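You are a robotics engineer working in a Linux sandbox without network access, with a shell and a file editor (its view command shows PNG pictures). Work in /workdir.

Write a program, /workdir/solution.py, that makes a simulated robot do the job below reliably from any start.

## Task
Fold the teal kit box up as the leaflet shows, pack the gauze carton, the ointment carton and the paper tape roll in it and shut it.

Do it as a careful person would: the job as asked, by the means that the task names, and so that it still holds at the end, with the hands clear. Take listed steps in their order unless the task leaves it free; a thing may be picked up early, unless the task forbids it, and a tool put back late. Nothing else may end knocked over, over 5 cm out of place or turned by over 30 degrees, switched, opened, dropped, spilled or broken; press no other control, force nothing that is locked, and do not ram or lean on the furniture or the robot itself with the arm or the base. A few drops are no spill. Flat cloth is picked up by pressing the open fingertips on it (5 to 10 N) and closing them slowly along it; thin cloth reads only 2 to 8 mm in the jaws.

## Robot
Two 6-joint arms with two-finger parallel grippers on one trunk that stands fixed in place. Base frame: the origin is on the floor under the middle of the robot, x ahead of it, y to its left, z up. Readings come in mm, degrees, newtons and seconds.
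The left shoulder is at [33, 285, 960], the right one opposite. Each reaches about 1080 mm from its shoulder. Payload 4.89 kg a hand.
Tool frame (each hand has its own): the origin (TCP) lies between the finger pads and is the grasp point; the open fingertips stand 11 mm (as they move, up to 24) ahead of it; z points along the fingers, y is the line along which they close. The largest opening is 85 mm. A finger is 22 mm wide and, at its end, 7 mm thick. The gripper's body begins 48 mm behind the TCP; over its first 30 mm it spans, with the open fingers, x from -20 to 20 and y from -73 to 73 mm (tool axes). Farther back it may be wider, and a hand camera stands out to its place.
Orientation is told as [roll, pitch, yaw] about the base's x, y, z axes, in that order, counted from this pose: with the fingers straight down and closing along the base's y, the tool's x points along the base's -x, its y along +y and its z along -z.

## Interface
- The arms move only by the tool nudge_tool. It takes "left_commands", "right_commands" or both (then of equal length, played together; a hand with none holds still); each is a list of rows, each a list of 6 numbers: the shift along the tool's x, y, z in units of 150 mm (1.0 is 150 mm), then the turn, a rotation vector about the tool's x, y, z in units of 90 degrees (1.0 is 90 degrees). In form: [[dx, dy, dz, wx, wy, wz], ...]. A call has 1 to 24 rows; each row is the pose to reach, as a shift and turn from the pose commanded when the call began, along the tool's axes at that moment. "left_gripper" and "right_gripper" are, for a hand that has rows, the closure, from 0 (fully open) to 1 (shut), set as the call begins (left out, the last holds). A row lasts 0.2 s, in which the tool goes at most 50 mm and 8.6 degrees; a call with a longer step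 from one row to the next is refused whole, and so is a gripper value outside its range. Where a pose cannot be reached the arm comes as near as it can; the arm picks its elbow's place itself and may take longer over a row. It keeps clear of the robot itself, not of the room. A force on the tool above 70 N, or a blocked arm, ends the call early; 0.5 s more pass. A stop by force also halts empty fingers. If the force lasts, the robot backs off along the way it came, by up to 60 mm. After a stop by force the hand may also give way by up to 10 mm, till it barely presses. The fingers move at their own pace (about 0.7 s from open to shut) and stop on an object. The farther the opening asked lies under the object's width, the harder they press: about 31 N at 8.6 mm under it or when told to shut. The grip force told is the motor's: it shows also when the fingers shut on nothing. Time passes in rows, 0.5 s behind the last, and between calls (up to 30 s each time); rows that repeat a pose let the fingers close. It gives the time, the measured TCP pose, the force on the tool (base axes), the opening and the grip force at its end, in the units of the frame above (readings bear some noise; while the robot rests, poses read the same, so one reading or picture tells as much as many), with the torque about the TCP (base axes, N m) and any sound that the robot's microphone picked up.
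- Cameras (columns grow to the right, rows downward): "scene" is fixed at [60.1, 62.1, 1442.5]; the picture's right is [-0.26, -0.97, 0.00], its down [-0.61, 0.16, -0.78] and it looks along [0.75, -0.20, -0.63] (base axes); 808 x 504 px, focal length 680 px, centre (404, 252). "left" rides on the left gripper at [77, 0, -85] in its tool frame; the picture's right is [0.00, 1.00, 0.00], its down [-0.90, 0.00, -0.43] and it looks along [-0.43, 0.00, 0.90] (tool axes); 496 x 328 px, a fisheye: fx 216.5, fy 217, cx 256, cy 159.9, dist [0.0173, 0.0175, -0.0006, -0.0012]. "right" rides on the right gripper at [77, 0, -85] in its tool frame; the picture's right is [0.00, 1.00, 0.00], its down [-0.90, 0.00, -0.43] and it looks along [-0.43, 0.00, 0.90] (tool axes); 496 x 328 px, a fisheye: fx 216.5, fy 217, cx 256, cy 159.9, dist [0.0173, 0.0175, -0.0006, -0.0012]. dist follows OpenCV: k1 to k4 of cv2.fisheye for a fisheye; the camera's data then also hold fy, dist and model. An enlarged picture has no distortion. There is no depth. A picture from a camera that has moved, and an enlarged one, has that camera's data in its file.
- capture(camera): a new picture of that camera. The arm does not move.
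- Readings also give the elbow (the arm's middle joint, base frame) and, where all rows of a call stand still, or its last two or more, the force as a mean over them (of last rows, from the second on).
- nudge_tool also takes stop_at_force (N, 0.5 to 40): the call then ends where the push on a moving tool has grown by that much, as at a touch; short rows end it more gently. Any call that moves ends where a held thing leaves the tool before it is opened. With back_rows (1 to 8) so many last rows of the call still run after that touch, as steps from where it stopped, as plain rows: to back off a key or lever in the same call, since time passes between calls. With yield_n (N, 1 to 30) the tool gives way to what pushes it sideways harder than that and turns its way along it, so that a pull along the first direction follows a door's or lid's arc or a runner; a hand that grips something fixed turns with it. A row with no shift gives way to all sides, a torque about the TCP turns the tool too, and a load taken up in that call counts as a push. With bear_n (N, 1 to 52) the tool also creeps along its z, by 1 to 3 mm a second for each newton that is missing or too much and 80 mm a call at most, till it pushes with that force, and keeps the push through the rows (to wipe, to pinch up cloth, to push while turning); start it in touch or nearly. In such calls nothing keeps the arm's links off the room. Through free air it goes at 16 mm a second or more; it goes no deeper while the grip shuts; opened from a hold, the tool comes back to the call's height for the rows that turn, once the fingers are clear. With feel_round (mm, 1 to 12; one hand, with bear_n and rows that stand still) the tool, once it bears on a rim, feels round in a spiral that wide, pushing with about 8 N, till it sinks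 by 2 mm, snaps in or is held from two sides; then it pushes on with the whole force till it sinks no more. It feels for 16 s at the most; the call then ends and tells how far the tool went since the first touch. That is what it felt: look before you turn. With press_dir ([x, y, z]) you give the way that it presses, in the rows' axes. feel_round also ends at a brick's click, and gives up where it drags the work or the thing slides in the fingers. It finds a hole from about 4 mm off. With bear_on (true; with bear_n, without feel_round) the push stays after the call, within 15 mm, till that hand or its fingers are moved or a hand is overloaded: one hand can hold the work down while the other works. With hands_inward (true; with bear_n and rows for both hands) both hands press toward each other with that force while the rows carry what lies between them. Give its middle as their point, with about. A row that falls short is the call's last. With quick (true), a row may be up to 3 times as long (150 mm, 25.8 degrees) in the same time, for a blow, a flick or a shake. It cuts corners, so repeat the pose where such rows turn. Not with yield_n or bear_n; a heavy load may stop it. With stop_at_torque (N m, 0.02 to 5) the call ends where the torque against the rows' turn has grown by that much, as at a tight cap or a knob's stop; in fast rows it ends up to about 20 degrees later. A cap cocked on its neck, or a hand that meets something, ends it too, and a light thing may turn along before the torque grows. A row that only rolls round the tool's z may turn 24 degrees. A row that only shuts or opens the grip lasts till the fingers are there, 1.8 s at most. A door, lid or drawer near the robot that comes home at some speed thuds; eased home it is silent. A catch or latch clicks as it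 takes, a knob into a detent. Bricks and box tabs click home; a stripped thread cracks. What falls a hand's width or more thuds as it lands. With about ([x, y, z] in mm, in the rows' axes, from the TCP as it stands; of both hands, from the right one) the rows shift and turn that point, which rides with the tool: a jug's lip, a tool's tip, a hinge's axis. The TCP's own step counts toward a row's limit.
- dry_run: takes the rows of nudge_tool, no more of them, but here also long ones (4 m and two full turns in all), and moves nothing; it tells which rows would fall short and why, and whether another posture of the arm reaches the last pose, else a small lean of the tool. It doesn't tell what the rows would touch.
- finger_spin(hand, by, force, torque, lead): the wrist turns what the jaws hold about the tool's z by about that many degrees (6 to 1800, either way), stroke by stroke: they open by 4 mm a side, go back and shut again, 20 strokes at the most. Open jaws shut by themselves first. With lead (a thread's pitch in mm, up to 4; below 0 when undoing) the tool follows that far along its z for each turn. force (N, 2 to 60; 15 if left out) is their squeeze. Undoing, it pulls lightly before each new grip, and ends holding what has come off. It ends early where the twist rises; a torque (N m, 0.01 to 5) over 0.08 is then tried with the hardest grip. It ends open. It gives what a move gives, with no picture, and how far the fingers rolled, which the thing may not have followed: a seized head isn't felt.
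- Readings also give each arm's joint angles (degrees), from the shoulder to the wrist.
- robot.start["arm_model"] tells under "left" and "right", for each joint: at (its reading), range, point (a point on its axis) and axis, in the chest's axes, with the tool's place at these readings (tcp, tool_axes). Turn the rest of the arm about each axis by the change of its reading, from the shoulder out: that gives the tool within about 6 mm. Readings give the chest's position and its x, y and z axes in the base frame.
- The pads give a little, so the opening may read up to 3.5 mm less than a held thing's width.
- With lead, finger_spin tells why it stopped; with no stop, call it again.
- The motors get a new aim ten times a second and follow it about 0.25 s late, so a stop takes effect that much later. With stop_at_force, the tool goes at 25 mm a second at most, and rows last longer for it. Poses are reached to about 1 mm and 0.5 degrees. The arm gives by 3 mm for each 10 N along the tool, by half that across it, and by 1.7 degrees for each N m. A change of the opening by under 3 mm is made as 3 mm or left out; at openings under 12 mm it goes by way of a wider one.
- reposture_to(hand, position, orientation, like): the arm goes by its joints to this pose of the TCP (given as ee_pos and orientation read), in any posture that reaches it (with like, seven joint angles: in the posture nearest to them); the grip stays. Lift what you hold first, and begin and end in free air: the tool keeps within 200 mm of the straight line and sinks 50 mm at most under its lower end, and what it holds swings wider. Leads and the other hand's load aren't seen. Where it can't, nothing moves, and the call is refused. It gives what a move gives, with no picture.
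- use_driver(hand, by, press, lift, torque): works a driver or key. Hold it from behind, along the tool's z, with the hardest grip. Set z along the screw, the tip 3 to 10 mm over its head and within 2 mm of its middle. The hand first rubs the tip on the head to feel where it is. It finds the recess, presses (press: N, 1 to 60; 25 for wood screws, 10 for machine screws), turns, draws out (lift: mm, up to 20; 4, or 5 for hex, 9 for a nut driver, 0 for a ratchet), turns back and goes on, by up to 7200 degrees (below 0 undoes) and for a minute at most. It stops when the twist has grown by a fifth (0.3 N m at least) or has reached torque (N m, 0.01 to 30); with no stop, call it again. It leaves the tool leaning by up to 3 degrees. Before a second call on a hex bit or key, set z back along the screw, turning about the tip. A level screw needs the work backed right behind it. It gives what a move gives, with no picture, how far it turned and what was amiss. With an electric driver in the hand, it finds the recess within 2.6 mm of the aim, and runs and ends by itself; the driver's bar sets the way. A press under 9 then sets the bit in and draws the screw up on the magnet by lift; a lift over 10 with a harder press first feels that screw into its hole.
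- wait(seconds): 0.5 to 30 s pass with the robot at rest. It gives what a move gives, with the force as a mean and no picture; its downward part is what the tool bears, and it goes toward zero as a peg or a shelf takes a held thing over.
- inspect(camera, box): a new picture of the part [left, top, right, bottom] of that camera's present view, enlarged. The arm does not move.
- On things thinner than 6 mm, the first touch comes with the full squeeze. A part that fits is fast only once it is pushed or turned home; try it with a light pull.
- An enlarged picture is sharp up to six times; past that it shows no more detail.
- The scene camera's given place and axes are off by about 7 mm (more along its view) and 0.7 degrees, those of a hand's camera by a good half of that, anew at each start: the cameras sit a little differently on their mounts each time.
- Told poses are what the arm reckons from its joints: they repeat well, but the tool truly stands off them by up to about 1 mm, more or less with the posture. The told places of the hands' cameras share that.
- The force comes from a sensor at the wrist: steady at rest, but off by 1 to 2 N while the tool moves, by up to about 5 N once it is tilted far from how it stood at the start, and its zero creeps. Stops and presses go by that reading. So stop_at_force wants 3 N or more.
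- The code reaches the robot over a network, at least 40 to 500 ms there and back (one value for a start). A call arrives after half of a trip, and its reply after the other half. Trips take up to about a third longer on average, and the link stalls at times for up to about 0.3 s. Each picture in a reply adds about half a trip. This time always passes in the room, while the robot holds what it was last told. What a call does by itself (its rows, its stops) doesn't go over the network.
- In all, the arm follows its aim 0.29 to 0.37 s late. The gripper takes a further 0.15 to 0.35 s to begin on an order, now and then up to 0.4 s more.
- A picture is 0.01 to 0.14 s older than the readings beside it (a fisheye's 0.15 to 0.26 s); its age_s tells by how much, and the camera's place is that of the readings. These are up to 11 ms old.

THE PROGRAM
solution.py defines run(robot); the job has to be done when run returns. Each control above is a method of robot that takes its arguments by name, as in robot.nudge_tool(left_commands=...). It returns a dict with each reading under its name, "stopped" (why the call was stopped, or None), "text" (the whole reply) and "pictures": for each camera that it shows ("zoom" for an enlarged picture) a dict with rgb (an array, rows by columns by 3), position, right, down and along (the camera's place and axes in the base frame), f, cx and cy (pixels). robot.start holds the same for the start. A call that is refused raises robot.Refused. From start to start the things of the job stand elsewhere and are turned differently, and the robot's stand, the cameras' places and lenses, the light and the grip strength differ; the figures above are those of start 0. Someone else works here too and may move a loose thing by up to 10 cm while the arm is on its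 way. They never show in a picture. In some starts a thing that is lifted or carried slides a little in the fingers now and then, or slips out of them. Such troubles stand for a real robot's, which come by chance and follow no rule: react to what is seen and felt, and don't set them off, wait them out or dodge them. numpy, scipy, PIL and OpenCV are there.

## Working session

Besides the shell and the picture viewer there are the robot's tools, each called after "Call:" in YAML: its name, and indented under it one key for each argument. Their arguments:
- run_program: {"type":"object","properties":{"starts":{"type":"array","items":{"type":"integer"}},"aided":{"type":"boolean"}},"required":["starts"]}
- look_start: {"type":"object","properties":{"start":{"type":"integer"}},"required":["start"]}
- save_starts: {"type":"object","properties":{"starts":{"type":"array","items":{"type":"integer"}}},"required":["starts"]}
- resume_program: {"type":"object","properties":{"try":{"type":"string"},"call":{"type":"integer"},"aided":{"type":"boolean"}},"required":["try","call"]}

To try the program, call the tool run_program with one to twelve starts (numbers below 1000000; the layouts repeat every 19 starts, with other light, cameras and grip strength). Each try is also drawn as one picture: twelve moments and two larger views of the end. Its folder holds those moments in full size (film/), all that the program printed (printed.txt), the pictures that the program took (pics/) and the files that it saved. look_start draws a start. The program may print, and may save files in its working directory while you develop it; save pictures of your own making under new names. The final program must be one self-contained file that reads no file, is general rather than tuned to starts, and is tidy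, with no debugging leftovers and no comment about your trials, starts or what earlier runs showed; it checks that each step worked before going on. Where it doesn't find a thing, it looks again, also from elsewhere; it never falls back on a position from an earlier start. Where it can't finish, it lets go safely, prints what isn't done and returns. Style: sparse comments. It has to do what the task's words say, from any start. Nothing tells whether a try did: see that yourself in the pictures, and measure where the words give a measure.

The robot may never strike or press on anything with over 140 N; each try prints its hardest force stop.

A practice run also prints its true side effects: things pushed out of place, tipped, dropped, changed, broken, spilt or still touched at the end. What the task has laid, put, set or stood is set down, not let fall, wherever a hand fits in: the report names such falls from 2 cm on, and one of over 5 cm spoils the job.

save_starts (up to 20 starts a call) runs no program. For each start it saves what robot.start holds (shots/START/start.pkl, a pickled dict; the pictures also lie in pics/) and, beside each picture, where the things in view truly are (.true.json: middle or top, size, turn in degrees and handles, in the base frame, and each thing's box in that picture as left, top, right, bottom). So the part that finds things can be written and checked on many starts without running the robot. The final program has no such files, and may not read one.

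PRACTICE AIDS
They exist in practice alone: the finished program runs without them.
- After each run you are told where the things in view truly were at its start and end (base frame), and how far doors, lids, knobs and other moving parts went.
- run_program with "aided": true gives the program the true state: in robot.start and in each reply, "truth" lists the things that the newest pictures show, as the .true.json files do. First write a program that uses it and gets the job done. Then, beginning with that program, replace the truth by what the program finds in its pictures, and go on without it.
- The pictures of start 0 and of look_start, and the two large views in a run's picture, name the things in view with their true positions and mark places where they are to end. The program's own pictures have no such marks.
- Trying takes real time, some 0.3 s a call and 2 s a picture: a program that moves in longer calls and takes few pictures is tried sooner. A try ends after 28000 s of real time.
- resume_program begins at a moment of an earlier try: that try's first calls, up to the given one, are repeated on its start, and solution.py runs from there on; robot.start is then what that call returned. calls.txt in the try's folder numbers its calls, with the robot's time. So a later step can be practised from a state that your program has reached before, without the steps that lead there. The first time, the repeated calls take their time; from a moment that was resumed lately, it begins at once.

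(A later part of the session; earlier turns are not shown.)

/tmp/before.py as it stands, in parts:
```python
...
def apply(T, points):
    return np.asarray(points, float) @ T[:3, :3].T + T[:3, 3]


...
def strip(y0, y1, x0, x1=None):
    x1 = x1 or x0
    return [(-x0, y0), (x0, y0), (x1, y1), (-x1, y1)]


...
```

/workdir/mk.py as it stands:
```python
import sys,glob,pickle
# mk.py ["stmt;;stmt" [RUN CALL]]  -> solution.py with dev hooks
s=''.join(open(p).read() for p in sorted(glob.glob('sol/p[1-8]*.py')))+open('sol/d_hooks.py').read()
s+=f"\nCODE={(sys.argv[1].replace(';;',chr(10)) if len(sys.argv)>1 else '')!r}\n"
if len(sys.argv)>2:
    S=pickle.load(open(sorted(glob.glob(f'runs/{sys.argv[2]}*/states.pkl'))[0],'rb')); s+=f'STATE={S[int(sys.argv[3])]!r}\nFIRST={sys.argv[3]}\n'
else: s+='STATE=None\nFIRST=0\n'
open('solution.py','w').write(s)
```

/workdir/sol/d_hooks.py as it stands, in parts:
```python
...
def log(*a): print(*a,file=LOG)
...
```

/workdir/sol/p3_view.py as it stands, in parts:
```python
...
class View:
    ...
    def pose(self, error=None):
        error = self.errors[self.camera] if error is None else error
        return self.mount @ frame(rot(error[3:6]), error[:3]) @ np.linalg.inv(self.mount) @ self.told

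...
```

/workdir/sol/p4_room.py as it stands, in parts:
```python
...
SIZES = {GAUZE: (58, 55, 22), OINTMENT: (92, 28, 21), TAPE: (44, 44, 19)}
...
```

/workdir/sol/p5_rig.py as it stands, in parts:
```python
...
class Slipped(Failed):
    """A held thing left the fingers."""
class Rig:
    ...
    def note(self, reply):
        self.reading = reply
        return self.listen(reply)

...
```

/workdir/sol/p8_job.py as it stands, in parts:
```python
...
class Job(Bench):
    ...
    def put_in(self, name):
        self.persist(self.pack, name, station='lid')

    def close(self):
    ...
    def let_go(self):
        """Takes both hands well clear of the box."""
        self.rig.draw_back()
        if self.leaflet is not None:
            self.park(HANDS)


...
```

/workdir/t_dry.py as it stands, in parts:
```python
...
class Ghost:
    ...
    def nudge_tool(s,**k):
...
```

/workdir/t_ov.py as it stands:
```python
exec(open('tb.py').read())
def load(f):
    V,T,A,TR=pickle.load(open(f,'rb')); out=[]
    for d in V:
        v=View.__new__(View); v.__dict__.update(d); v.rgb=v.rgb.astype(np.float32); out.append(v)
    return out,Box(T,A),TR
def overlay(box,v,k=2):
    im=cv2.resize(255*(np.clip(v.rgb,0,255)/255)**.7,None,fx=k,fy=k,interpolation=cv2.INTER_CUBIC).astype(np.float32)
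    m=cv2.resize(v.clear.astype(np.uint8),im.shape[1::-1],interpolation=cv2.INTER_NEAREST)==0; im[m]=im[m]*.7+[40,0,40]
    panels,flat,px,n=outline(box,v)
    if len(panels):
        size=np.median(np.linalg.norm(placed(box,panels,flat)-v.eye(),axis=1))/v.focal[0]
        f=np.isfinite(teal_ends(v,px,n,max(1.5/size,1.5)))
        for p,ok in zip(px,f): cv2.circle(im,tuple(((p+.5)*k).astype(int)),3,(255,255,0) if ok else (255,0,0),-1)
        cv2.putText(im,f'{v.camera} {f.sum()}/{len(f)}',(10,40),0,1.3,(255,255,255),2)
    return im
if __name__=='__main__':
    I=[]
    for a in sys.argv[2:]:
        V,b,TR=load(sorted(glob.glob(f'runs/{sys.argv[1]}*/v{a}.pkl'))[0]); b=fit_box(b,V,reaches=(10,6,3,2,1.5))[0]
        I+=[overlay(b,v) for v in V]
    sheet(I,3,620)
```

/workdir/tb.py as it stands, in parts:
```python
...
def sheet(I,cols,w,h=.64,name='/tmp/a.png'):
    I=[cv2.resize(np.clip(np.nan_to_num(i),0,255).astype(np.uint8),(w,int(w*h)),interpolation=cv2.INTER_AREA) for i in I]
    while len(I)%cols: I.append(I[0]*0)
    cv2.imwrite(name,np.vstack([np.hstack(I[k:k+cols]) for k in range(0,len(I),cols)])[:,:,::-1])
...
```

```bash
cd /workdir; python - <<'E'
import re
L=[l.split() for l in open('/workdir/runs/067_start105/calls.txt')]
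s=''
for l in L:
    c={'nudge_tool':'n','capture':'c','inspect':'i','wait':'W'}[l[3]]
    if c=='W': s+=f' W{l[0]}\n'
    else: s+=c
print(s)
E
```

```text
nnnnncncncnncnnncncncncncinnnnnnniccnnnnnniccnnicinnnnnicinnnnniiinnnnnn W73
nnniiinnnnnniccnnnnniccnnnicinnnnnnn W110
nnnicinniccnnnnnnn W129
nnniccnnnnnniicnnnnnnn W152
nnniicnnnnnniccnnnnnnn W175
nnniccnnnniccnnnnnnnn W197
nnniccnnnnnicinnnnnnnnnicinniicnnnnnnnnnniccnnniicnnnnnnnnnnnnnnnnnniiinnniiinnnniiinniccnnnnnnnnnicinnniccnnnnn W310
nniiinnnnniicnnnnn W329
nnniicnniicnnnnniicnnnnicinnnnnnnn W364
nnnicinnicinnnnnnn W383
nnnicinnnniicnnnnnnnniiinnnniiiiicnnnniicnnnnnnnnniicnnnnniiciicnnicinnnnnnnnniiinnnnniiiiciiciiciicinnnniiinnnnnnnnnnniiinniiinnnniiinn
```

```bash
cd /workdir; export OMP_NUM_THREADS=1; cat > drop.txt <<'E'
mv=j.rig.move; done=set()
def g(paths,*a,**k):
    for h in paths:
        key=len(j.rig.load[h])
        if key and k.get('step')==25 and key not in done and len(paths[h])>3:
            done.add(key); mv({h:paths[h][:max(1,int(len(paths[h])*SHARE))]},*a,**k)
            for c in (0.0,1-j.rig.opening[h]/85): j.rig.note(robot.nudge_tool(**{h+'_commands':[[0]*6]*5,h+'_gripper':float(c)}))
            log('   DROPPED at',apply(np.linalg.inv(j.box.T),j.rig.pose(h)[:3,3]).round()); raise Slipped('injected')
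    return mv(paths,*a,**k)
j.rig.move=g
for n in SIZES: j.put_in(n)
j.close();;j.let_go()
E
grep -n "shift_item gauze" runs/064_start48/log.txt runs/064_start57/log.txt | head; python mk.py "SHARE=0.75;;$(cat drop.txt)" 064_start55 375
```

```text
runs/064_start48/log.txt:85:#363 shift_item gauze carton
runs/064_start57/log.txt:85:#354 shift_item gauze carton
```

Call:
resume_program:
  try: "064_start55"
  call: 375
  aided: true

```text
start 55: the program ran to its end; ended at 1684 s after 346 calls; force stops 0; side effects: none; picture: runs/068_start55/film.png
truly, at the start (base frame, mm): teal kit box middle [722.0, -195.0, 741.0], turned -123.0 degrees; gauze carton middle [1120.0, -386.0, 751.0], turned -177.0 degrees; teal kit box inside top [723.0, -196.0, 743.0], turned -123.0 degrees; ointment carton middle [955.0, -519.0, 750.0], turned 169.0 degrees; paper tape roll middle [620.0, 247.0, 749.0], turned 79.0 degrees; teal kit box right side middle [658.0, -291.0, 741.0], turned to 0.0 degrees (shut 90.0, open 0.0); teal kit box right front ear middle [575.0, -236.0, 741.0], turned to -0.0 degrees (shut 90.0, open 0.0); teal kit box left front ear middle [702.0, -43.0, 741.0], turned to -0.0 degrees (shut 90.0, open 0.0); teal kit box inner wall middle [594.0, -111.0, 741.0], turned to 0.0 degrees (shut 90.0, open 0.0); teal kit box right back ear middle [740.0, -345.0, 741.0], turned to 0.0 degrees (shut 90.0, open 0.0); teal kit box wall top middle [617.0, -126.0, 741.0], turned to -0.0 degrees (shut 90.0, open 0.0); teal kit box front wall middle [640.0, -141.0, 741.0], turned to -0.0 degrees (shut 90.0, open 0.0); teal kit box right lid wing middle [826.0, -390.0, 741.0], turned to 0.0 degrees (shut 90.0, open 0.0); teal kit box back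 wall middle [804.0, -249.0, 741.0], turned to -0.0 degrees (shut 90.0, open 0.0); teal kit box left side middle [786.0, -98.0, 741.0], turned to 0.0 degrees (shut 90.0, open 0.0); leaflet middle [929.0, 42.0, 873.0], turned -48.0 degrees
truly, at the end (base frame, mm): teal kit box middle [479.0, 105.0, 741.0], turned 168.0 degrees; gauze carton middle [425.0, 153.0, 754.0], turned -102.0 degrees; teal kit box inside top [478.0, 104.0, 743.0], turned 168.0 degrees; ointment carton middle [667.0, -206.0, 754.0], turned 178.0 degrees; paper tape roll middle [620.0, 247.0, 749.0], turned 79.0 degrees
truly, parts that move: teal kit box right side turns from 90 (shut) to 0 (open) degrees: 0 at the start, 0 to 151.1 on the way, 90.2 at the end; teal kit box right front ear turns from 90 (shut) to 0 (open) degrees: -0 at the start, -46.5 to 152.8 on the way, 89.6 at the end; teal kit box left front ear turns from 90 (shut) to 0 (open) degrees: -0 at the start, -40.6 to 152.7 on the way, 89.6 at the end; teal kit box inner wall turns from 90 (shut) to 0 (open) degrees: 0 at the start, 0 to 108.7 on the way, 94.9 at the end; teal kit box right back ear turns from 90 (shut) to 0 (open) degrees: 0 at the start, -46.4 to 157.1 on the way, 93.2 at the end; teal kit box wall top turns from 90 (shut) to 0 (open) degrees: -0 at the start, -0 to 98.6 on the way, 84.2 at the end; teal kit box front wall turns from 90 (shut) to 0 (open) degrees: -0 at the start, -0 to 90.6 on the way, 89.4 at the end; teal kit box right lid wing turns from 90 (shut) to 0 (open) degrees: 0 at the start, 0 to 162.2 on the way, 96.8 at the end
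ck, name, station='lid')
    ~~~~~~~~~~~~^^^^^^^^^^^^^^^^^^^^^^^^^^^^^^^^
  File "solution.py", line 2228, in persist
    raise trouble or Failed('it did not come out as it should')
  File "solution.py", line 2216, in persist
    self.locate()
    ~~~~~~~~~~~^^
  File "solution.py", line 1633, in locate
    raise Failed('the box was not found again')
<run_path>.Failed: the box was not found again
```

```bash
cd /workdir; cat runs/068_start55/log.txt | cut -c1-260
```

```text
#378 shift_item gauze carton
#378 shift_item gauze carton
   plan r turn 0 lean -42 [0, 0, 0, 180] [0, 190, 3, 270]
 384 gauze box -225,648,-42 err [-1.4  1.7] 1 z751
   holds 391 51.5 54.4 11.7
   DROPPED at [-79. 330. 110.]
 399 see -45,-274,0.1 err [-2.2  0.5] 0.6 0.77/552 sd0.3
 402 gauze box -75,333,-13 err [-0.1  1.2] 0 z751
   plan r turn 90 lean 0 [0, 0, 0, 0] [-20, 190, 3, 90]
 408 gauze box -75,333,-13 err [0.4 0.7] 0 z751
   holds 416 51.5 54.0 11.2
 421 see -45,-274,0.0 err [-1.9  0.5] 0.5 0.75/541 sd0.3
   holds 421 51.5 54.0 11.4
 428 see -46,-269,-0.5 err [ 2.4 -1.1] -0.1 0.43/566 sd0.4
 442 see1 -46,-272,-0.0 err [0.4 0.4] 0.4 0.77/1008 sd0.4
 445 gauze box -21,188,-89 err [0.8 0.9] 0 z754
#445 shift_item gauze carton
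   plan l turn 90 lean 0 [0, 0, 0, 0] [-30, -20, 3, 0]
 450 gauze box -21,186,90 err [-0.2  1.9] -1 z754
   holds 458 51.5 54.4 12.3
 462 see -46,-274,-0.2 err [-1.   1.1] 0.3 0.91/386 sd0.4
   holds 463 51.5 54.4 13.0
 470 see -46,-274,-0.2 err [-1.   1.2] 0.3 0.92/382 sd0.4
 473 gauze box -31,-21,1 err [-0.5  1.1] 1 z754
#473 shift_item ointment carton
   plan r turn 0 lean -15 [0, 0, 0, 180] [-8, 44, 3, 180]
 477 ointm box -16,625,-56 err [-0.8  1.3] 0 z750
   holds 484 24.5 27.6 14.5
   SHORT 486 left 4 1 q [-19.2 -21.8   0.  103.4  81.8  90.5   0.6] want [-20. -22. 104.  82.  90.  -0.]
   DROPPED at [-68. 214. 109.]
 495 see -46,-274,-0.0 err [-1.5  0.8] 0.4 0.74/481 sd0.4
 498 ointm box -55,223,-39 err [11.4 -7.4] -17 z777
   plan l turn 0 lean 0 [0, 0, 0, 150] [-8, 44, 3, 180]
 504 ointm box -57,221,-32 err [12.4 -4.9] -10 z777
   holds 510 27.5 32.4 13.1
 514 see -38,-280,0.6 err [ -6.5 173.1] -87.0 0.04/467 sd2.3 fw=100(88)
 527 see1 129,-293,-33.5 err [ -33.8 -583.7] -116.1 0.02/688 sd30.0 back=6(12) flap=63(54) fw=100(73)
 540 see2 -102,-415,-46.9 err [-41.2 -55.8] 10.5 0.08/895 sd1.4 flap=63(54) fw=100(93)
 TROUBLE 540 Failed the box was not found again in pack shift_item confirm locate
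 571 see -46,-277,-4.4 err [  17.9 -193. ] 53.0 0.02/597 sd30.0 flap=63(54) fw=100(93)
 584 see1 -129,-401,-55.5 err [-12.9 -46.3] 1.9 0.21/949 sd0.9 flap=63(54) fw=100(93)
 597 see2 -138,-408,-56.4 err [-11.5 -35.6] 1.1 0.28/884 sd2.4 flap=63(54) fw=100(93)
 TROUBLE 597 Failed the box was not found again in persist locate
 600 see -47,-274,-0.9 err [  21.1 -194.1] 56.6 0.02/661 sd1.3 flap=63(54) fw=100(93)
 613 see1 -135,-406,-56.4 err [-11.9 -38.1] 1.1 0.25/896 sd1.4 flap=63(54) fw=100(93)
 627 see2 -95,-406,-47.3 err [-39.8 -67.6] 10.2 0.09/933 sd1.2 flap=63(54) fw=100(93)
 TROUBLE 627 Failed the box was not found again in persist locate
 630 see -51,-271,-5.9 err [  25.5 -193.6] 51.5 0.03/645 sd1.4 flap=63(54) fw=100(93)
 644 see1 -120,-401,-54.6 err [-19.5 -53. ] 2.9 0.12/873 sd1.1 flap=63(54) fw=100(93)
 658 see2 -90,-407,-46.2 err [-43.9 -69.9] 11.2 0.09/928 sd1.4 flap=63(54) fw=100(93)
 TROUBLE 658 Failed the box was not found again in persist locate
 661 see -47,-275,-2.9 err [  20.1 -193.6] 54.6 0.03/657 sd1.3 flap=63(54) fw=100(93)
 675 see1 -88,-405,-46.7 err [-44.2 -72.8] 10.7 0.08/933 sd1.3 flap=63(54) fw=100(93)
 689 see2 -92,-407,-46.5 err [-43. -69.] 10.9 0.09/931 sd1.6 flap=63(54) fw=100(93)
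 TROUBLE 689 Failed the box was not found again in persist locate
 692 see -51,-271,-5.4 err [  25.2 -193.7] 52.0 0.02/667 sd30.0 flap=63(54) fw=100(93)
 706 see1 -95,-407,-47.3 err [-40.2 -66.6] 10.1 0.09/936 sd1.3 flap=63(54) fw=100(93)
 720 see2 -109,-405,-50.7 err [-29.3 -58.6] 6.7 0.09/918 sd1.2 flap=63(54) fw=100(93)
 TROUBLE 720 Failed the box was not found again in persist locate
Traceback (most recent call last):
  File "solution.py", line 2403, in run
    try: exec(CODE,globals()|{'j':j,'robot':r})
         ~~~~^^^^^^^^^^^^^^^^^^^^^^^^^^^^^^^^^^
  File "<string>", line 12, in <module>
  File "solution.py", line 2249, in put_in
    self.persist(self.pack, name, station='lid')
    ~~~~~~~~~~~~^^^^^^^^^^^^^^^^^^^^^^^^^^^^^^^^
  File "solution.py", line 2228, in persist
    raise trouble or Failed('it did not come out as it should')
  File "solution.py", line 2216, in persist
    self.locate()
    ~~~~~~~~~~~^^
  File "solution.py", line 1633, in locate
    raise Failed('the box was not found again')
<run_path>.Failed: the box was not found again

# 720 end {'front': 89, 'top': 84, 'inner': 95, 'back': 6, 'lid': -2, 'flap': 54, 'ns': 90, 'nfe': 90, 'nbe': 93, 'nw': 97, 'fs': 90, 'ffe': 90, 'fbe': 92, 'fw': 93}
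```

```bash
cd /workdir; export OMP_NUM_THREADS=1; grep -l "Slipped\|left the tool" runs/*/log.txt | tr '\n' ' '; echo; grep -h "Slipped" runs/*/log.txt | cut -c1-140 | sort | uniq -c | sort -rn | head -20; grep -h "left the tool" runs/0[5-6]*/log.txt | cut -c1-110 | head -20; cat > t_x.py <<'E'
exec(open('t_ov.py').read().split("if __name__")[0])
I=[]
for n in (498,504,514):
    V,b,TR=load(f'runs/068_start55/v{n}.pkl'); I+=[cv2.resize(255*(np.clip(v.rgb,0,255)/255)**.7,(992,656)) for v in V]
    print(n,TR['ointment carton'])
sheet(I,3,620)
E
python t_x.py
```

```text
runs/036_start1/log.txt runs/036_start12/log.txt runs/036_start4/log.txt runs/038_start1/log.txt runs/039_start1/log.txt runs/040_start1/log.txt runs/043_start1/log.txt runs/043_start12/log.txt runs/043_start2/log.txt runs/044_start2/log.txt runs/047_start24/log.txt runs/047_start26/log.txt runs/047_start29/log.txt runs/047_start37/log.txt runs/051_start25/log.txt runs/051_start30/log.txt runs/051_start32/log.txt runs/051_start33/log.txt runs/051_start34/log.txt runs/051_start37/log.txt runs/053_start35/log.txt runs/053_start36/log.txt runs/053_start39/log.txt runs/053_start40/log.txt runs/054_start39/log.txt runs/056_start39/log.txt runs/057_start39/log.txt runs/058_start32/log.txt runs/058_start35/log.txt runs/058_start39/log.txt runs/059_start42/log.txt runs/059_start43/log.txt runs/059_start45/log.txt runs/059_start58/log.txt runs/062_start54/log.txt runs/062_start62/log.txt runs/062_start64/log.txt runs/062_start66/log.txt runs/064_start48/log.txt runs/064_start50/log.txt runs/064_start55/log.txt runs/064_start57/log.txt runs/064_start60/log.txt runs/064_start61/log.txt runs/064_start63/log.txt runs/064_start77/log.txt 
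      1  TROUBLE 263 Slipped stopped in row 5 (left hand): the held thing left the tool in persist roll_over move
  STOP 338 stopped in row 4 (right hand): the held thing left the tool; the comma
  STOP 246 stopped in row 4 (left hand): the held thing left the tool; the comman
  STOP 322 stopped in row 4 (right hand): the held thing left the tool; the comma
  STOP 83 stopped in row 3 (right hand): the held thing left the tool; the comma
  STOP 318 stopped in row 4 (right hand): the held thing left the tool; the comma
  STOP 84 stopped in row 4 (right hand): the held thing left the tool; the comma
  STOP 363 stopped in row 3 (right hand): the held thing left the tool; the comma
  STOP 103 stopped in row 4 (right hand): the held thing left the tool; the comma
  STOP 305 stopped in row 4 (left hand): the held thing left the tool; the comman
  STOP 412 stopped in row 3 (right hand): the held thing left the tool; the comma
  STOP 114 stopped in row 4 (right hand): the held thing left the tool; the comma
  STOP 414 stopped in row 3 (right hand): the held thing left the tool; the comma
  STOP 69 stopped in row 3 (right hand): the held thing left the tool; the comma
  STOP 239 stopped in row 4 (left hand): the held thing left the tool; the comman
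  STOP 316 stopped in row 4 (right hand): the held thing left the tool; the comma
  STOP 100 stopped in row 4 (right hand): the held thing left the tool; the comma
  STOP 388 stopped in row 3 (right hand): the held thing left the tool; the comma
  STOP 436 stopped in row 7 (left hand): the held thing left the tool; the comman
  STOP 468 stopped in row 5 (right hand): the held thing left the tool; the comma
  STOP 484 stopped in row 5 (right hand): the held thing left the tool; the comma
498 {'name': 'ointment carton', 'centre': [684.0, -200.0, 777.0], 'size': [92.0, 28.0, 21.0], 'yaw': -157.0, 'tilt': 31, 'foot_top_z': [743.0, 811.0]}
504 {'name': 'ointment carton', 'centre': [684.0, -200.0, 777.0], 'size': [92.0, 28.0, 21.0], 'yaw': -157.0, 'tilt': 31, 'foot_top_z': [743.0, 811.0]}
514 {'name': 'ointment carton', 'centre': [514.0, -145.0, 850.0], 'size': [92.0, 28.0, 21.0], 'yaw': -125.0, 'tilt': 36, 'foot_top_z': [815.0, 884.0]}
```

View /tmp/a.png

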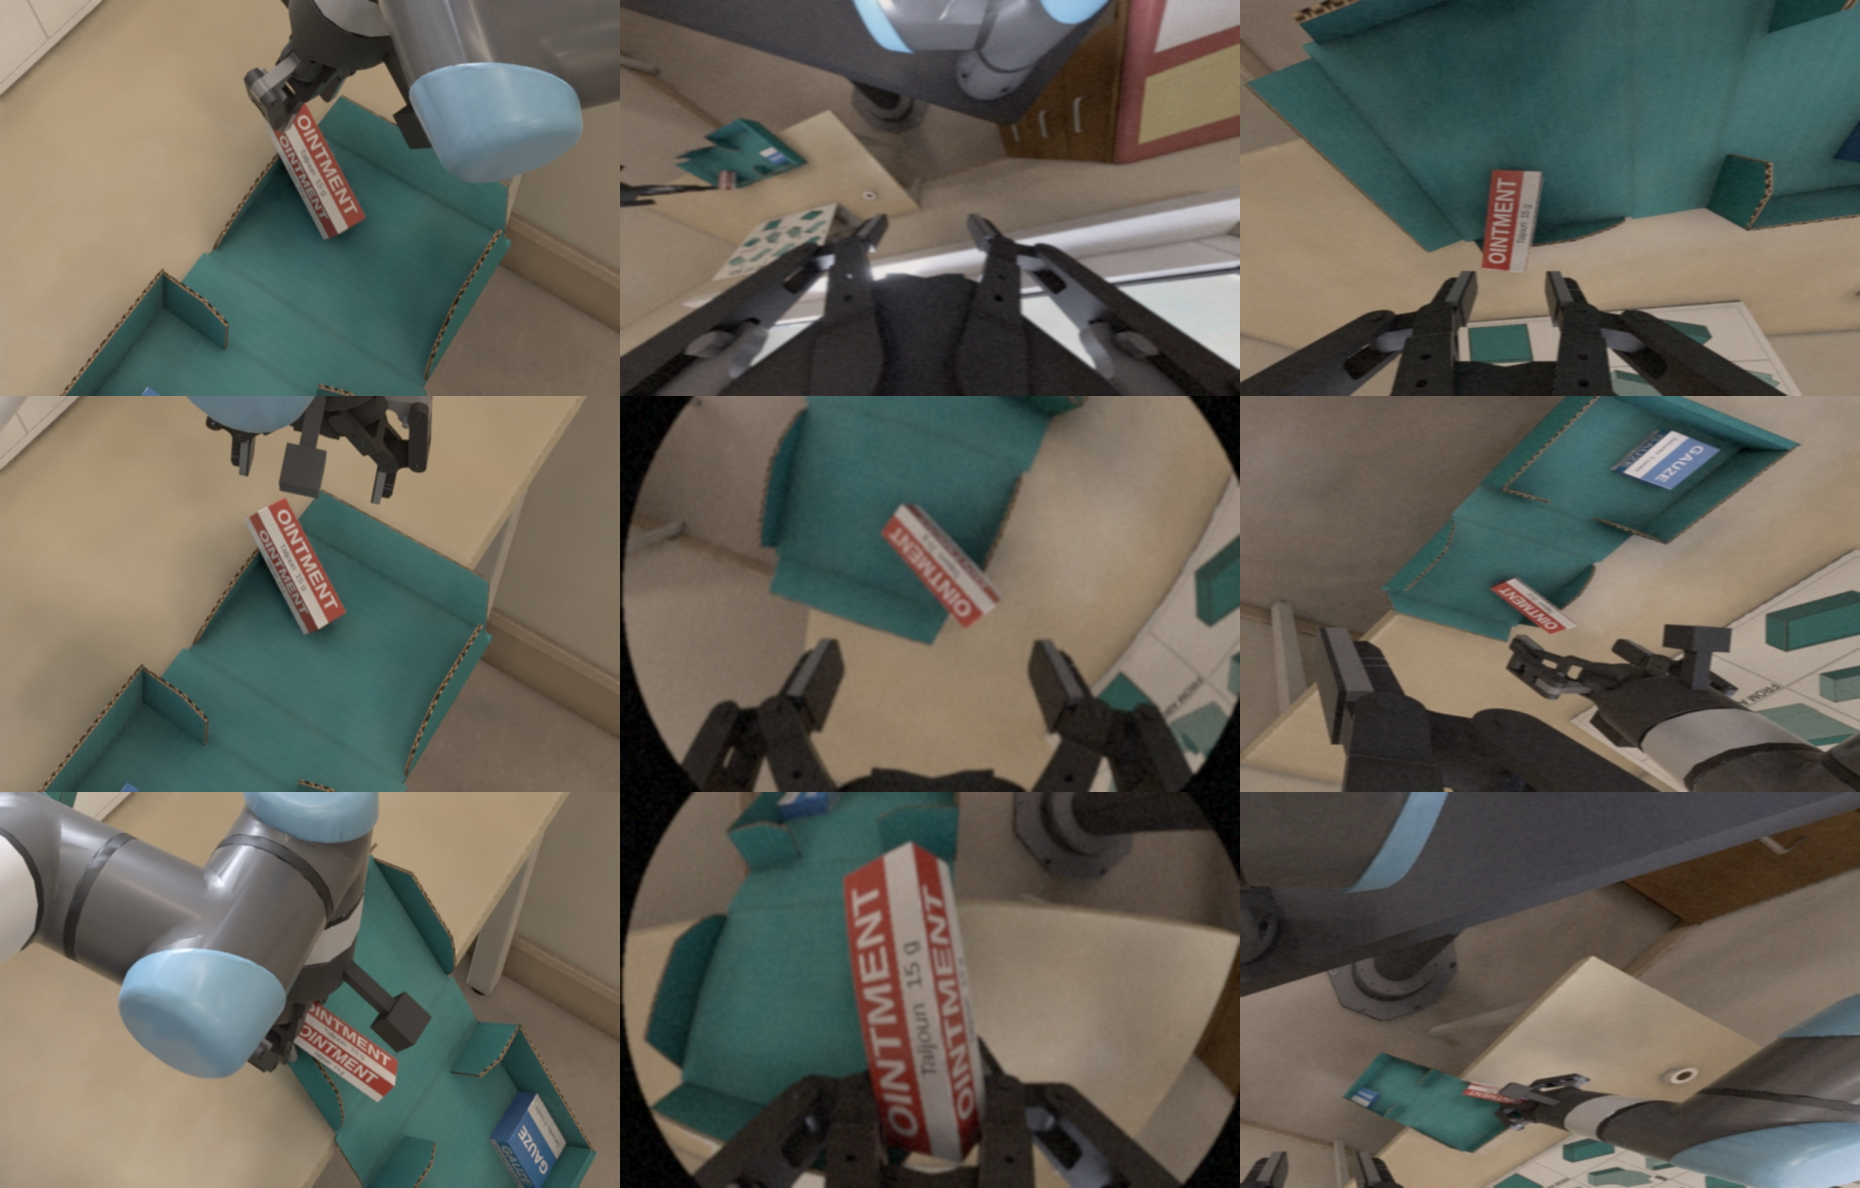

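```bash
cd /workdir; python - <<'E'
import glob,re,collections,numpy as np
W=collections.defaultdict(list); D=[]
for f in sorted(glob.glob('runs/0[56][0-9]_*/log.txt')):
    if not '058'<=f[5:8]<='064': continue
    name=None; tgt=None; held=False
    for l in open(f):
        m=re.match(r'#\d+ (\w+) ?(\w*)',l)
        if m: name=m.group(2) if m.group(1)=='shift_item' else None; held=False
        m=re.search(r'plan . turn (\d+) lean (-?\d+) (\[.*?\]) (\[.*?\])',l)
        if m: turn=int(m.group(1)); tgt=eval(m.group(4))
        m=re.search(r'holds \d+ ([\d.]+) ([\d.]+) ([\d.]+)',l)
        if m and name: W[name,turn].append(float(m.group(2))); held=True
        m=re.match(r' \d+ (\w+) box (-?\d+),(-?\d+)',l)
        if m and held and name and tgt[2]==3:
            D.append((round(float(np.hypot(int(m.group(2))-tgt[0],int(m.group(3))-tgt[1])),1),f[5:16],name)); held=False
for k,v in W.items(): print(k,len(v),np.percentile(v,[0,5,50,95,100]))
print(len(D),sorted(D)[::-1][:12])
E
```

```text
('paper', 0) 60 [42.4 42.5 43.6 44.1 44.1]
('gauze', 90) 9 [48.3  50.86 57.1  57.4  57.4 ]
('gauze', 0) 51 [45.3  53.75 54.4  57.2  57.3 ]
('ointment', 0) 45 [27.4 27.5 27.6 27.7 27.8]
71 [(622.2, '059_start42', 'gauze'), (358.2, '064_start50', 'ointment'), (297.8, '059_start43', 'gauze'), (15.1, '062_start53', 'ointment'), (5.8, '059_start43', 'ointment'), (5.1, '059_start42', 'gauze'), (5.0, '064_start55', 'gauze'), (4.5, '064_start77', 'ointment'), (4.1, '062_start59', 'gauze'), (4.0, '059_start44', 'ointment'), (3.2, '059_start58', 'paper'), (3.2, '059_start43', 'gauze')]
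```

```bash
cd /workdir; grep -A16 "shift_item ointment" runs/062_start53/log.txt | cut -c1-150; grep -A14 "shift_item ointment" runs/064_start50/log.txt | cut -c1-150 | head -20; grep -n "holds.* 4[58]\.3" runs/0[56]*/log.txt | head -4
```

```text
#442 shift_item ointment carton
   plan r turn 0 lean -52 [0, 0, 0, 222] [-8, 48, 3, 180]
 448 ointm box -215,582,79 err [-1.9  3.1] -1 z750
   holds 455 24.5 27.6 8.0
 460 see -46,-216,0.1 err [ 1.7 -0.7] -0.1 0.86/471 sd0.4
   holds 460 24.5 27.6 8.2
 467 see -45,-216,-0.2 err [ 2.2 -0.1] -0.4 0.85/499 sd0.2
 470 ointm box -23,50,1 err [ 2.1 -0.7] 1 z753
#470 shift_item paper tape roll
   plan l turn 0 lean 0 [0, 0, 0, 0] [32, -10, 3, 0]
 476 paper box -275,-104,0 err [-0.2 -1. ] 43 z749
   holds 483 40.5 42.9 18.3
 489 see -46,-216,-0.2 err [2.2 0.1] -0.4 0.96/513 sd0.2
   holds 489 40.5 42.9 18.2
 496 see -46,-216,-0.2 err [2.2 0.1] -0.4 0.95/526 sd0.2
 499 paper box 30,-9,-0 err [1.3 0.8] 44 z752
 502 gauze box -31,-19,89 err [ 1.  -0.1] 0 z754
#429 shift_item ointment carton
   plan l turn 0 lean -15 [0, 0, 0, 180] [8, 48, 3, 0]
 434 ointm box -104,459,80 err [-0.4  0.2] -1 z750
   holds 441 24.5 27.7 9.6
  STOP 442 stopped in row 9 (left hand): the held thing left the tool; the comman
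 447 see -49,-135,-0.5 err [0.4 0.2] 0.1 0.92/612 sd0.2
 450 ointm box -68,398,62 err [0.1 0.9] -0 z750
   plan l turn 0 lean -15 [0, 0, 0, 180] [8, 48, 3, 0]
 455 ointm box -67,398,61 err [0.1 0.4] -1 z750
   holds 462 24.5 27.7 9.5
 466 see -49,-135,-0.5 err [0.6 0.1] 0.1 0.91/594 sd0.2
   holds 466 24.5 27.7 9.5
 473 see -49,-135,-0.5 err [0.5 0. ] 0.1 0.89/644 sd0.2
 476 ointm box 7,48,-0 err [-0.2  0.3] 0 z753
#476 shift_item paper tape roll
runs/059_start42/log.txt:99:   holds 428 48.5 48.3 0.1
runs/059_start43/log.txt:163:   holds 1064 45.5 45.3 0.1
```

```bash
cd /workdir; python - <<'E'
import glob,re
n=0; runs=0
for f in sorted(glob.glob('runs/0[456][0-9]_*/log.txt')):
    if f[5:8]<'043' or f[5:8]>'064': continue
    name=None; L=open(f).read().splitlines(); had=False
    for i,l in enumerate(L):
        m=re.match(r'#\d+ (\w+) ?(\w*)',l)
        if m: name=m.group(2) if m.group(1)=='shift_item' else None; n+=bool(name); had|=bool(name)
        if name and ('left the tool' in l or re.search(r'holds .* 0\.\d$',l) or 'thud' in l):
            print(f[5:16],name,'|',' | '.join(x.strip()[:62] for x in L[i-2:i+4] if 'see' not in x))
    runs+=had
print(n,'shifts in',runs,'runs')
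E
```

```text
043_start1/ ointment | plan r turn 0 lean 30 [0, 0, 0, 180] [22, 44, 3, 180] | 516 ointm box -148,556,-32 err [-0.1  0.6] -1 z750 | STOP 522 stopped in row 24 (right hand): the held thing left t | 527 ointm box -109,253,-85 err [ 0.2 -0.3] -1 z750 | plan r turn 0 lean 0 [0, 0, 0, 42] [8, 48, 3, 180] | 532 ointm box -110,253,-84 err [ 0.7 -0.3] -0 z750
043_start2/ ointment | plan l turn 0 lean -15 [0, 0, 0, -15] [-8, 44, 3, 180] | 532 ointm box -307,345,38 err [-0.1  0.2] -1 z750 | STOP 538 stopped in row 11 (left hand): the held thing left th | 543 ointm box -217,254,16 err [0.5 0.9] 0 z750 | plan l turn 0 lean 0 [0, 0, 0, 0] [-8, 44, 3, 180] | 548 ointm box -216,254,16 err [0.5 0.4] 0 z750
051_start25 gauze | plan l turn 0 lean -30 [0, 0, 0, -12] [-30, -20, 3, 90] | 490 gauze box -26,472,-58 err [ 0.1 -0.1] 0 z751 | holds 497 42.5 42.4 0.0 | 505 gauze box -51,562,-59 err [ 0.3 -0.4] -2 z751 | #505 shift_item gauze carton
053_start40 gauze | plan l turn 0 lean -15 [0, 0, 0, 180] [-30, -20, 3, 90] | 431 gauze box -62,414,43 err [-0.6 -0.2] 0 z751 | STOP 436 stopped in row 7 (left hand): the held thing left the | 444 gauze box -62,415,43 err [-0.9 -1. ] 0 z751 | plan l turn 0 lean -15 [0, 0, 0, 180] [-30, -20, 3, 90]
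053_start40 ointment | plan l turn 0 lean -15 [0, 0, 0, -15] [8, 48, 3, 180] | 474 ointm box -308,339,38 err [ 0.1 -0.2] -1 z750 | holds 481 15.5 15.6 0.0 | 489 ointm box -252,297,42 err [0.5 0.1] 0 z750 | plan l turn 0 lean 0 [0, 0, 0, 0] [8, 48, 3, 180]
054_start39 gauze | plan r turn 0 lean 0 [0, 0, 0, 180] [-30, -20, 3, 270] | 455 gauze box -337,-152,29 | STOP 468 stopped in row 5 (right hand): the held thing left th | 468 heard: crack | STOP 484 stopped in row 5 (right hand): the held thing left th | PROBE gauze carton 55 0.5:55.2/0>0 1:54.8/2>2 1.5:54.8/3>4 2:5
054_start39 gauze | STOP 468 stopped in row 5 (right hand): the held thing left th | 468 heard: crack | STOP 484 stopped in row 5 (right hand): the held thing left th | PROBE gauze carton 55 0.5:55.2/0>0 1:54.8/2>2 1.5:54.8/3>4 2:5 | #500 shift_item ointment carton | plan r turn 0 lean 30 [0, 0, 0, 180] [-8, 44, 3, 0]
054_start39 ointment | plan r turn 0 lean 30 [0, 0, 0, 180] [-8, 44, 3, 0] | 506 ointm box -140,561,-33 | STOP 516 stopped in row 5 (right hand): the held thing left th | 547 heard: crack | PROBE ointment carton 28 0.5:27.9/1>1 1:27.9/3>3 1.5:26.5/0>0  | #550 shift_item paper tape roll
056_start39 gauze | PROBE gauze -6 0:55.6/0>55.6/0 3:54.4/10>54.4/9 | PROBE gauze -6 0:55.6/0>55.6/0 3:54.4/10>54.4/10 | STOP 484 stopped in row 5 (right hand): the held thing left th | 484 heard: crack | PROBE gauze -6 -1 2:52.7/0>52.7/0CRACK | PROBE gauze -6 -1 2:52.7/0>52.7/0
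057_start39 gauze | PROBE 1 (54.8, 2.8)  [-0.1  1.8 -0.4] {'centre': [677.0, 211.0 | PROBE 1.5 (54.8, 3.9)  [0.6 1.6 0. ] {'centre': [677.0, 211.0, | STOP 466 stopped in row 5 (right hand): the held thing left th | 466 heard: crack | PROBE 2 (53.1, 0.1) heard: crack [-0.1  1.2 -0.2] {'centre': [ | PROBE 2 (53.1, 0.0)  [ 0.2  1.  -0.3] {'centre': [677.0, 211.0
057_start39 gauze | PROBE 2 (53.1, 0.0)  [ 0.2  1.  -0.3] {'centre': [677.0, 211.0 | PROBE 4 (51.7, 1.6)  [-0.1  1.  -0.2] {'centre': [677.0, 211.0 | STOP 476 stopped in row 5 (right hand): the held thing left th | PROBE 5 (50.4, 0.1)  [ 0.   0.9 -0.6] {'centre': [676.0, 211.0 | PROBE 7 (49.1, 2.6)  [-0.3  1.1 -0.4] {'centre': [676.0, 211.0 | PROBE -6 (60.9, 0.2)  [-0.2  1.  -0.5] {'centre': [676.0, 211.
058_start32 gauze | plan r turn 0 lean 0 [0, 0, 0, 0] [-80, -355, 0, 30] | 35 gauze box -102,368,9 err [-1.   0.9] -0 z751 | STOP 74 stopped in row 5 (right hand): the held thing left the | PROBE gauze 61:61.2/0 58:58.3/0 55:55.3/0 52:54.3/10 | 3:8 3:1 | #95 shift_item ointment carton | plan r turn 0 lean -42 [0, 0, 0, 222] [-200, -385, 0, 90]
058_start35 gauze | plan r turn 0 lean 0 [0, 0, 0, 0] [-80, -353, 0, 30] | 36 gauze box -129,390,2 err [0.3 0.7] -1 z751 | STOP 84 stopped in row 5 (right hand): the held thing left the | PROBE gauze 61:61.2/0 58:58.5/0 55:55.1/0 52:54.3/10 | 3:9 3:9 | #96 shift_item ointment carton | plan r turn 0 lean -15 [0, 0, 0, 180] [-410, -353, 0, 120]
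058_start39 gauze | plan r turn 0 lean 0 [0, 0, 0, 0] [-80, 363, 0, 0] | 35 gauze box 134,-343,-1 err [1.6 0.3] 0 z751 | STOP 73 stopped in row 5 (right hand): the held thing left the | 73 heard: crack | PROBE gauze 61:61.1/0 58:58.4/0 55:57.1/10 | 3:10 3:10 3:11 3: | #94 shift_item ointment carton
059_start42 gauze | plan r turn 90 lean -30 [0, 0, 0, 180] [-30, -20, 3, 180] | 419 gauze box -245,509,66 err [ 0.2 -1. ] 0 z751 | holds 428 48.5 48.3 0.1 | 436 gauze box -339,520,64 err [0.3 0.1] 0 z751 | #436 draw_near gauze carton
059_start43 gauze | plan r turn 0 lean 0 [0, 0, 0, 0] [-30, -20, 3, 270] | 1055 gauze box -367,-177,90 err [ 0.2 -0.3] -1 z751 | holds 1064 45.5 45.3 0.1 | 1073 gauze box -283,-177,87 err [ 1.1 -1.6] 0 z751 | plan l turn 0 lean 0 [0, 0, 0, 0] [-30, -20, 3, 90]
064_start50 ointment | 434 ointm box -104,459,80 err [-0.4  0.2] -1 z750 | holds 441 24.5 27.7 9.6 | STOP 442 stopped in row 9 (left hand): the held thing left the | 450 ointm box -68,398,62 err [0.1 0.9] -0 z750 | plan l turn 0 lean -15 [0, 0, 0, 180] [8, 48, 3, 0]
204 shifts in 56 runs
```

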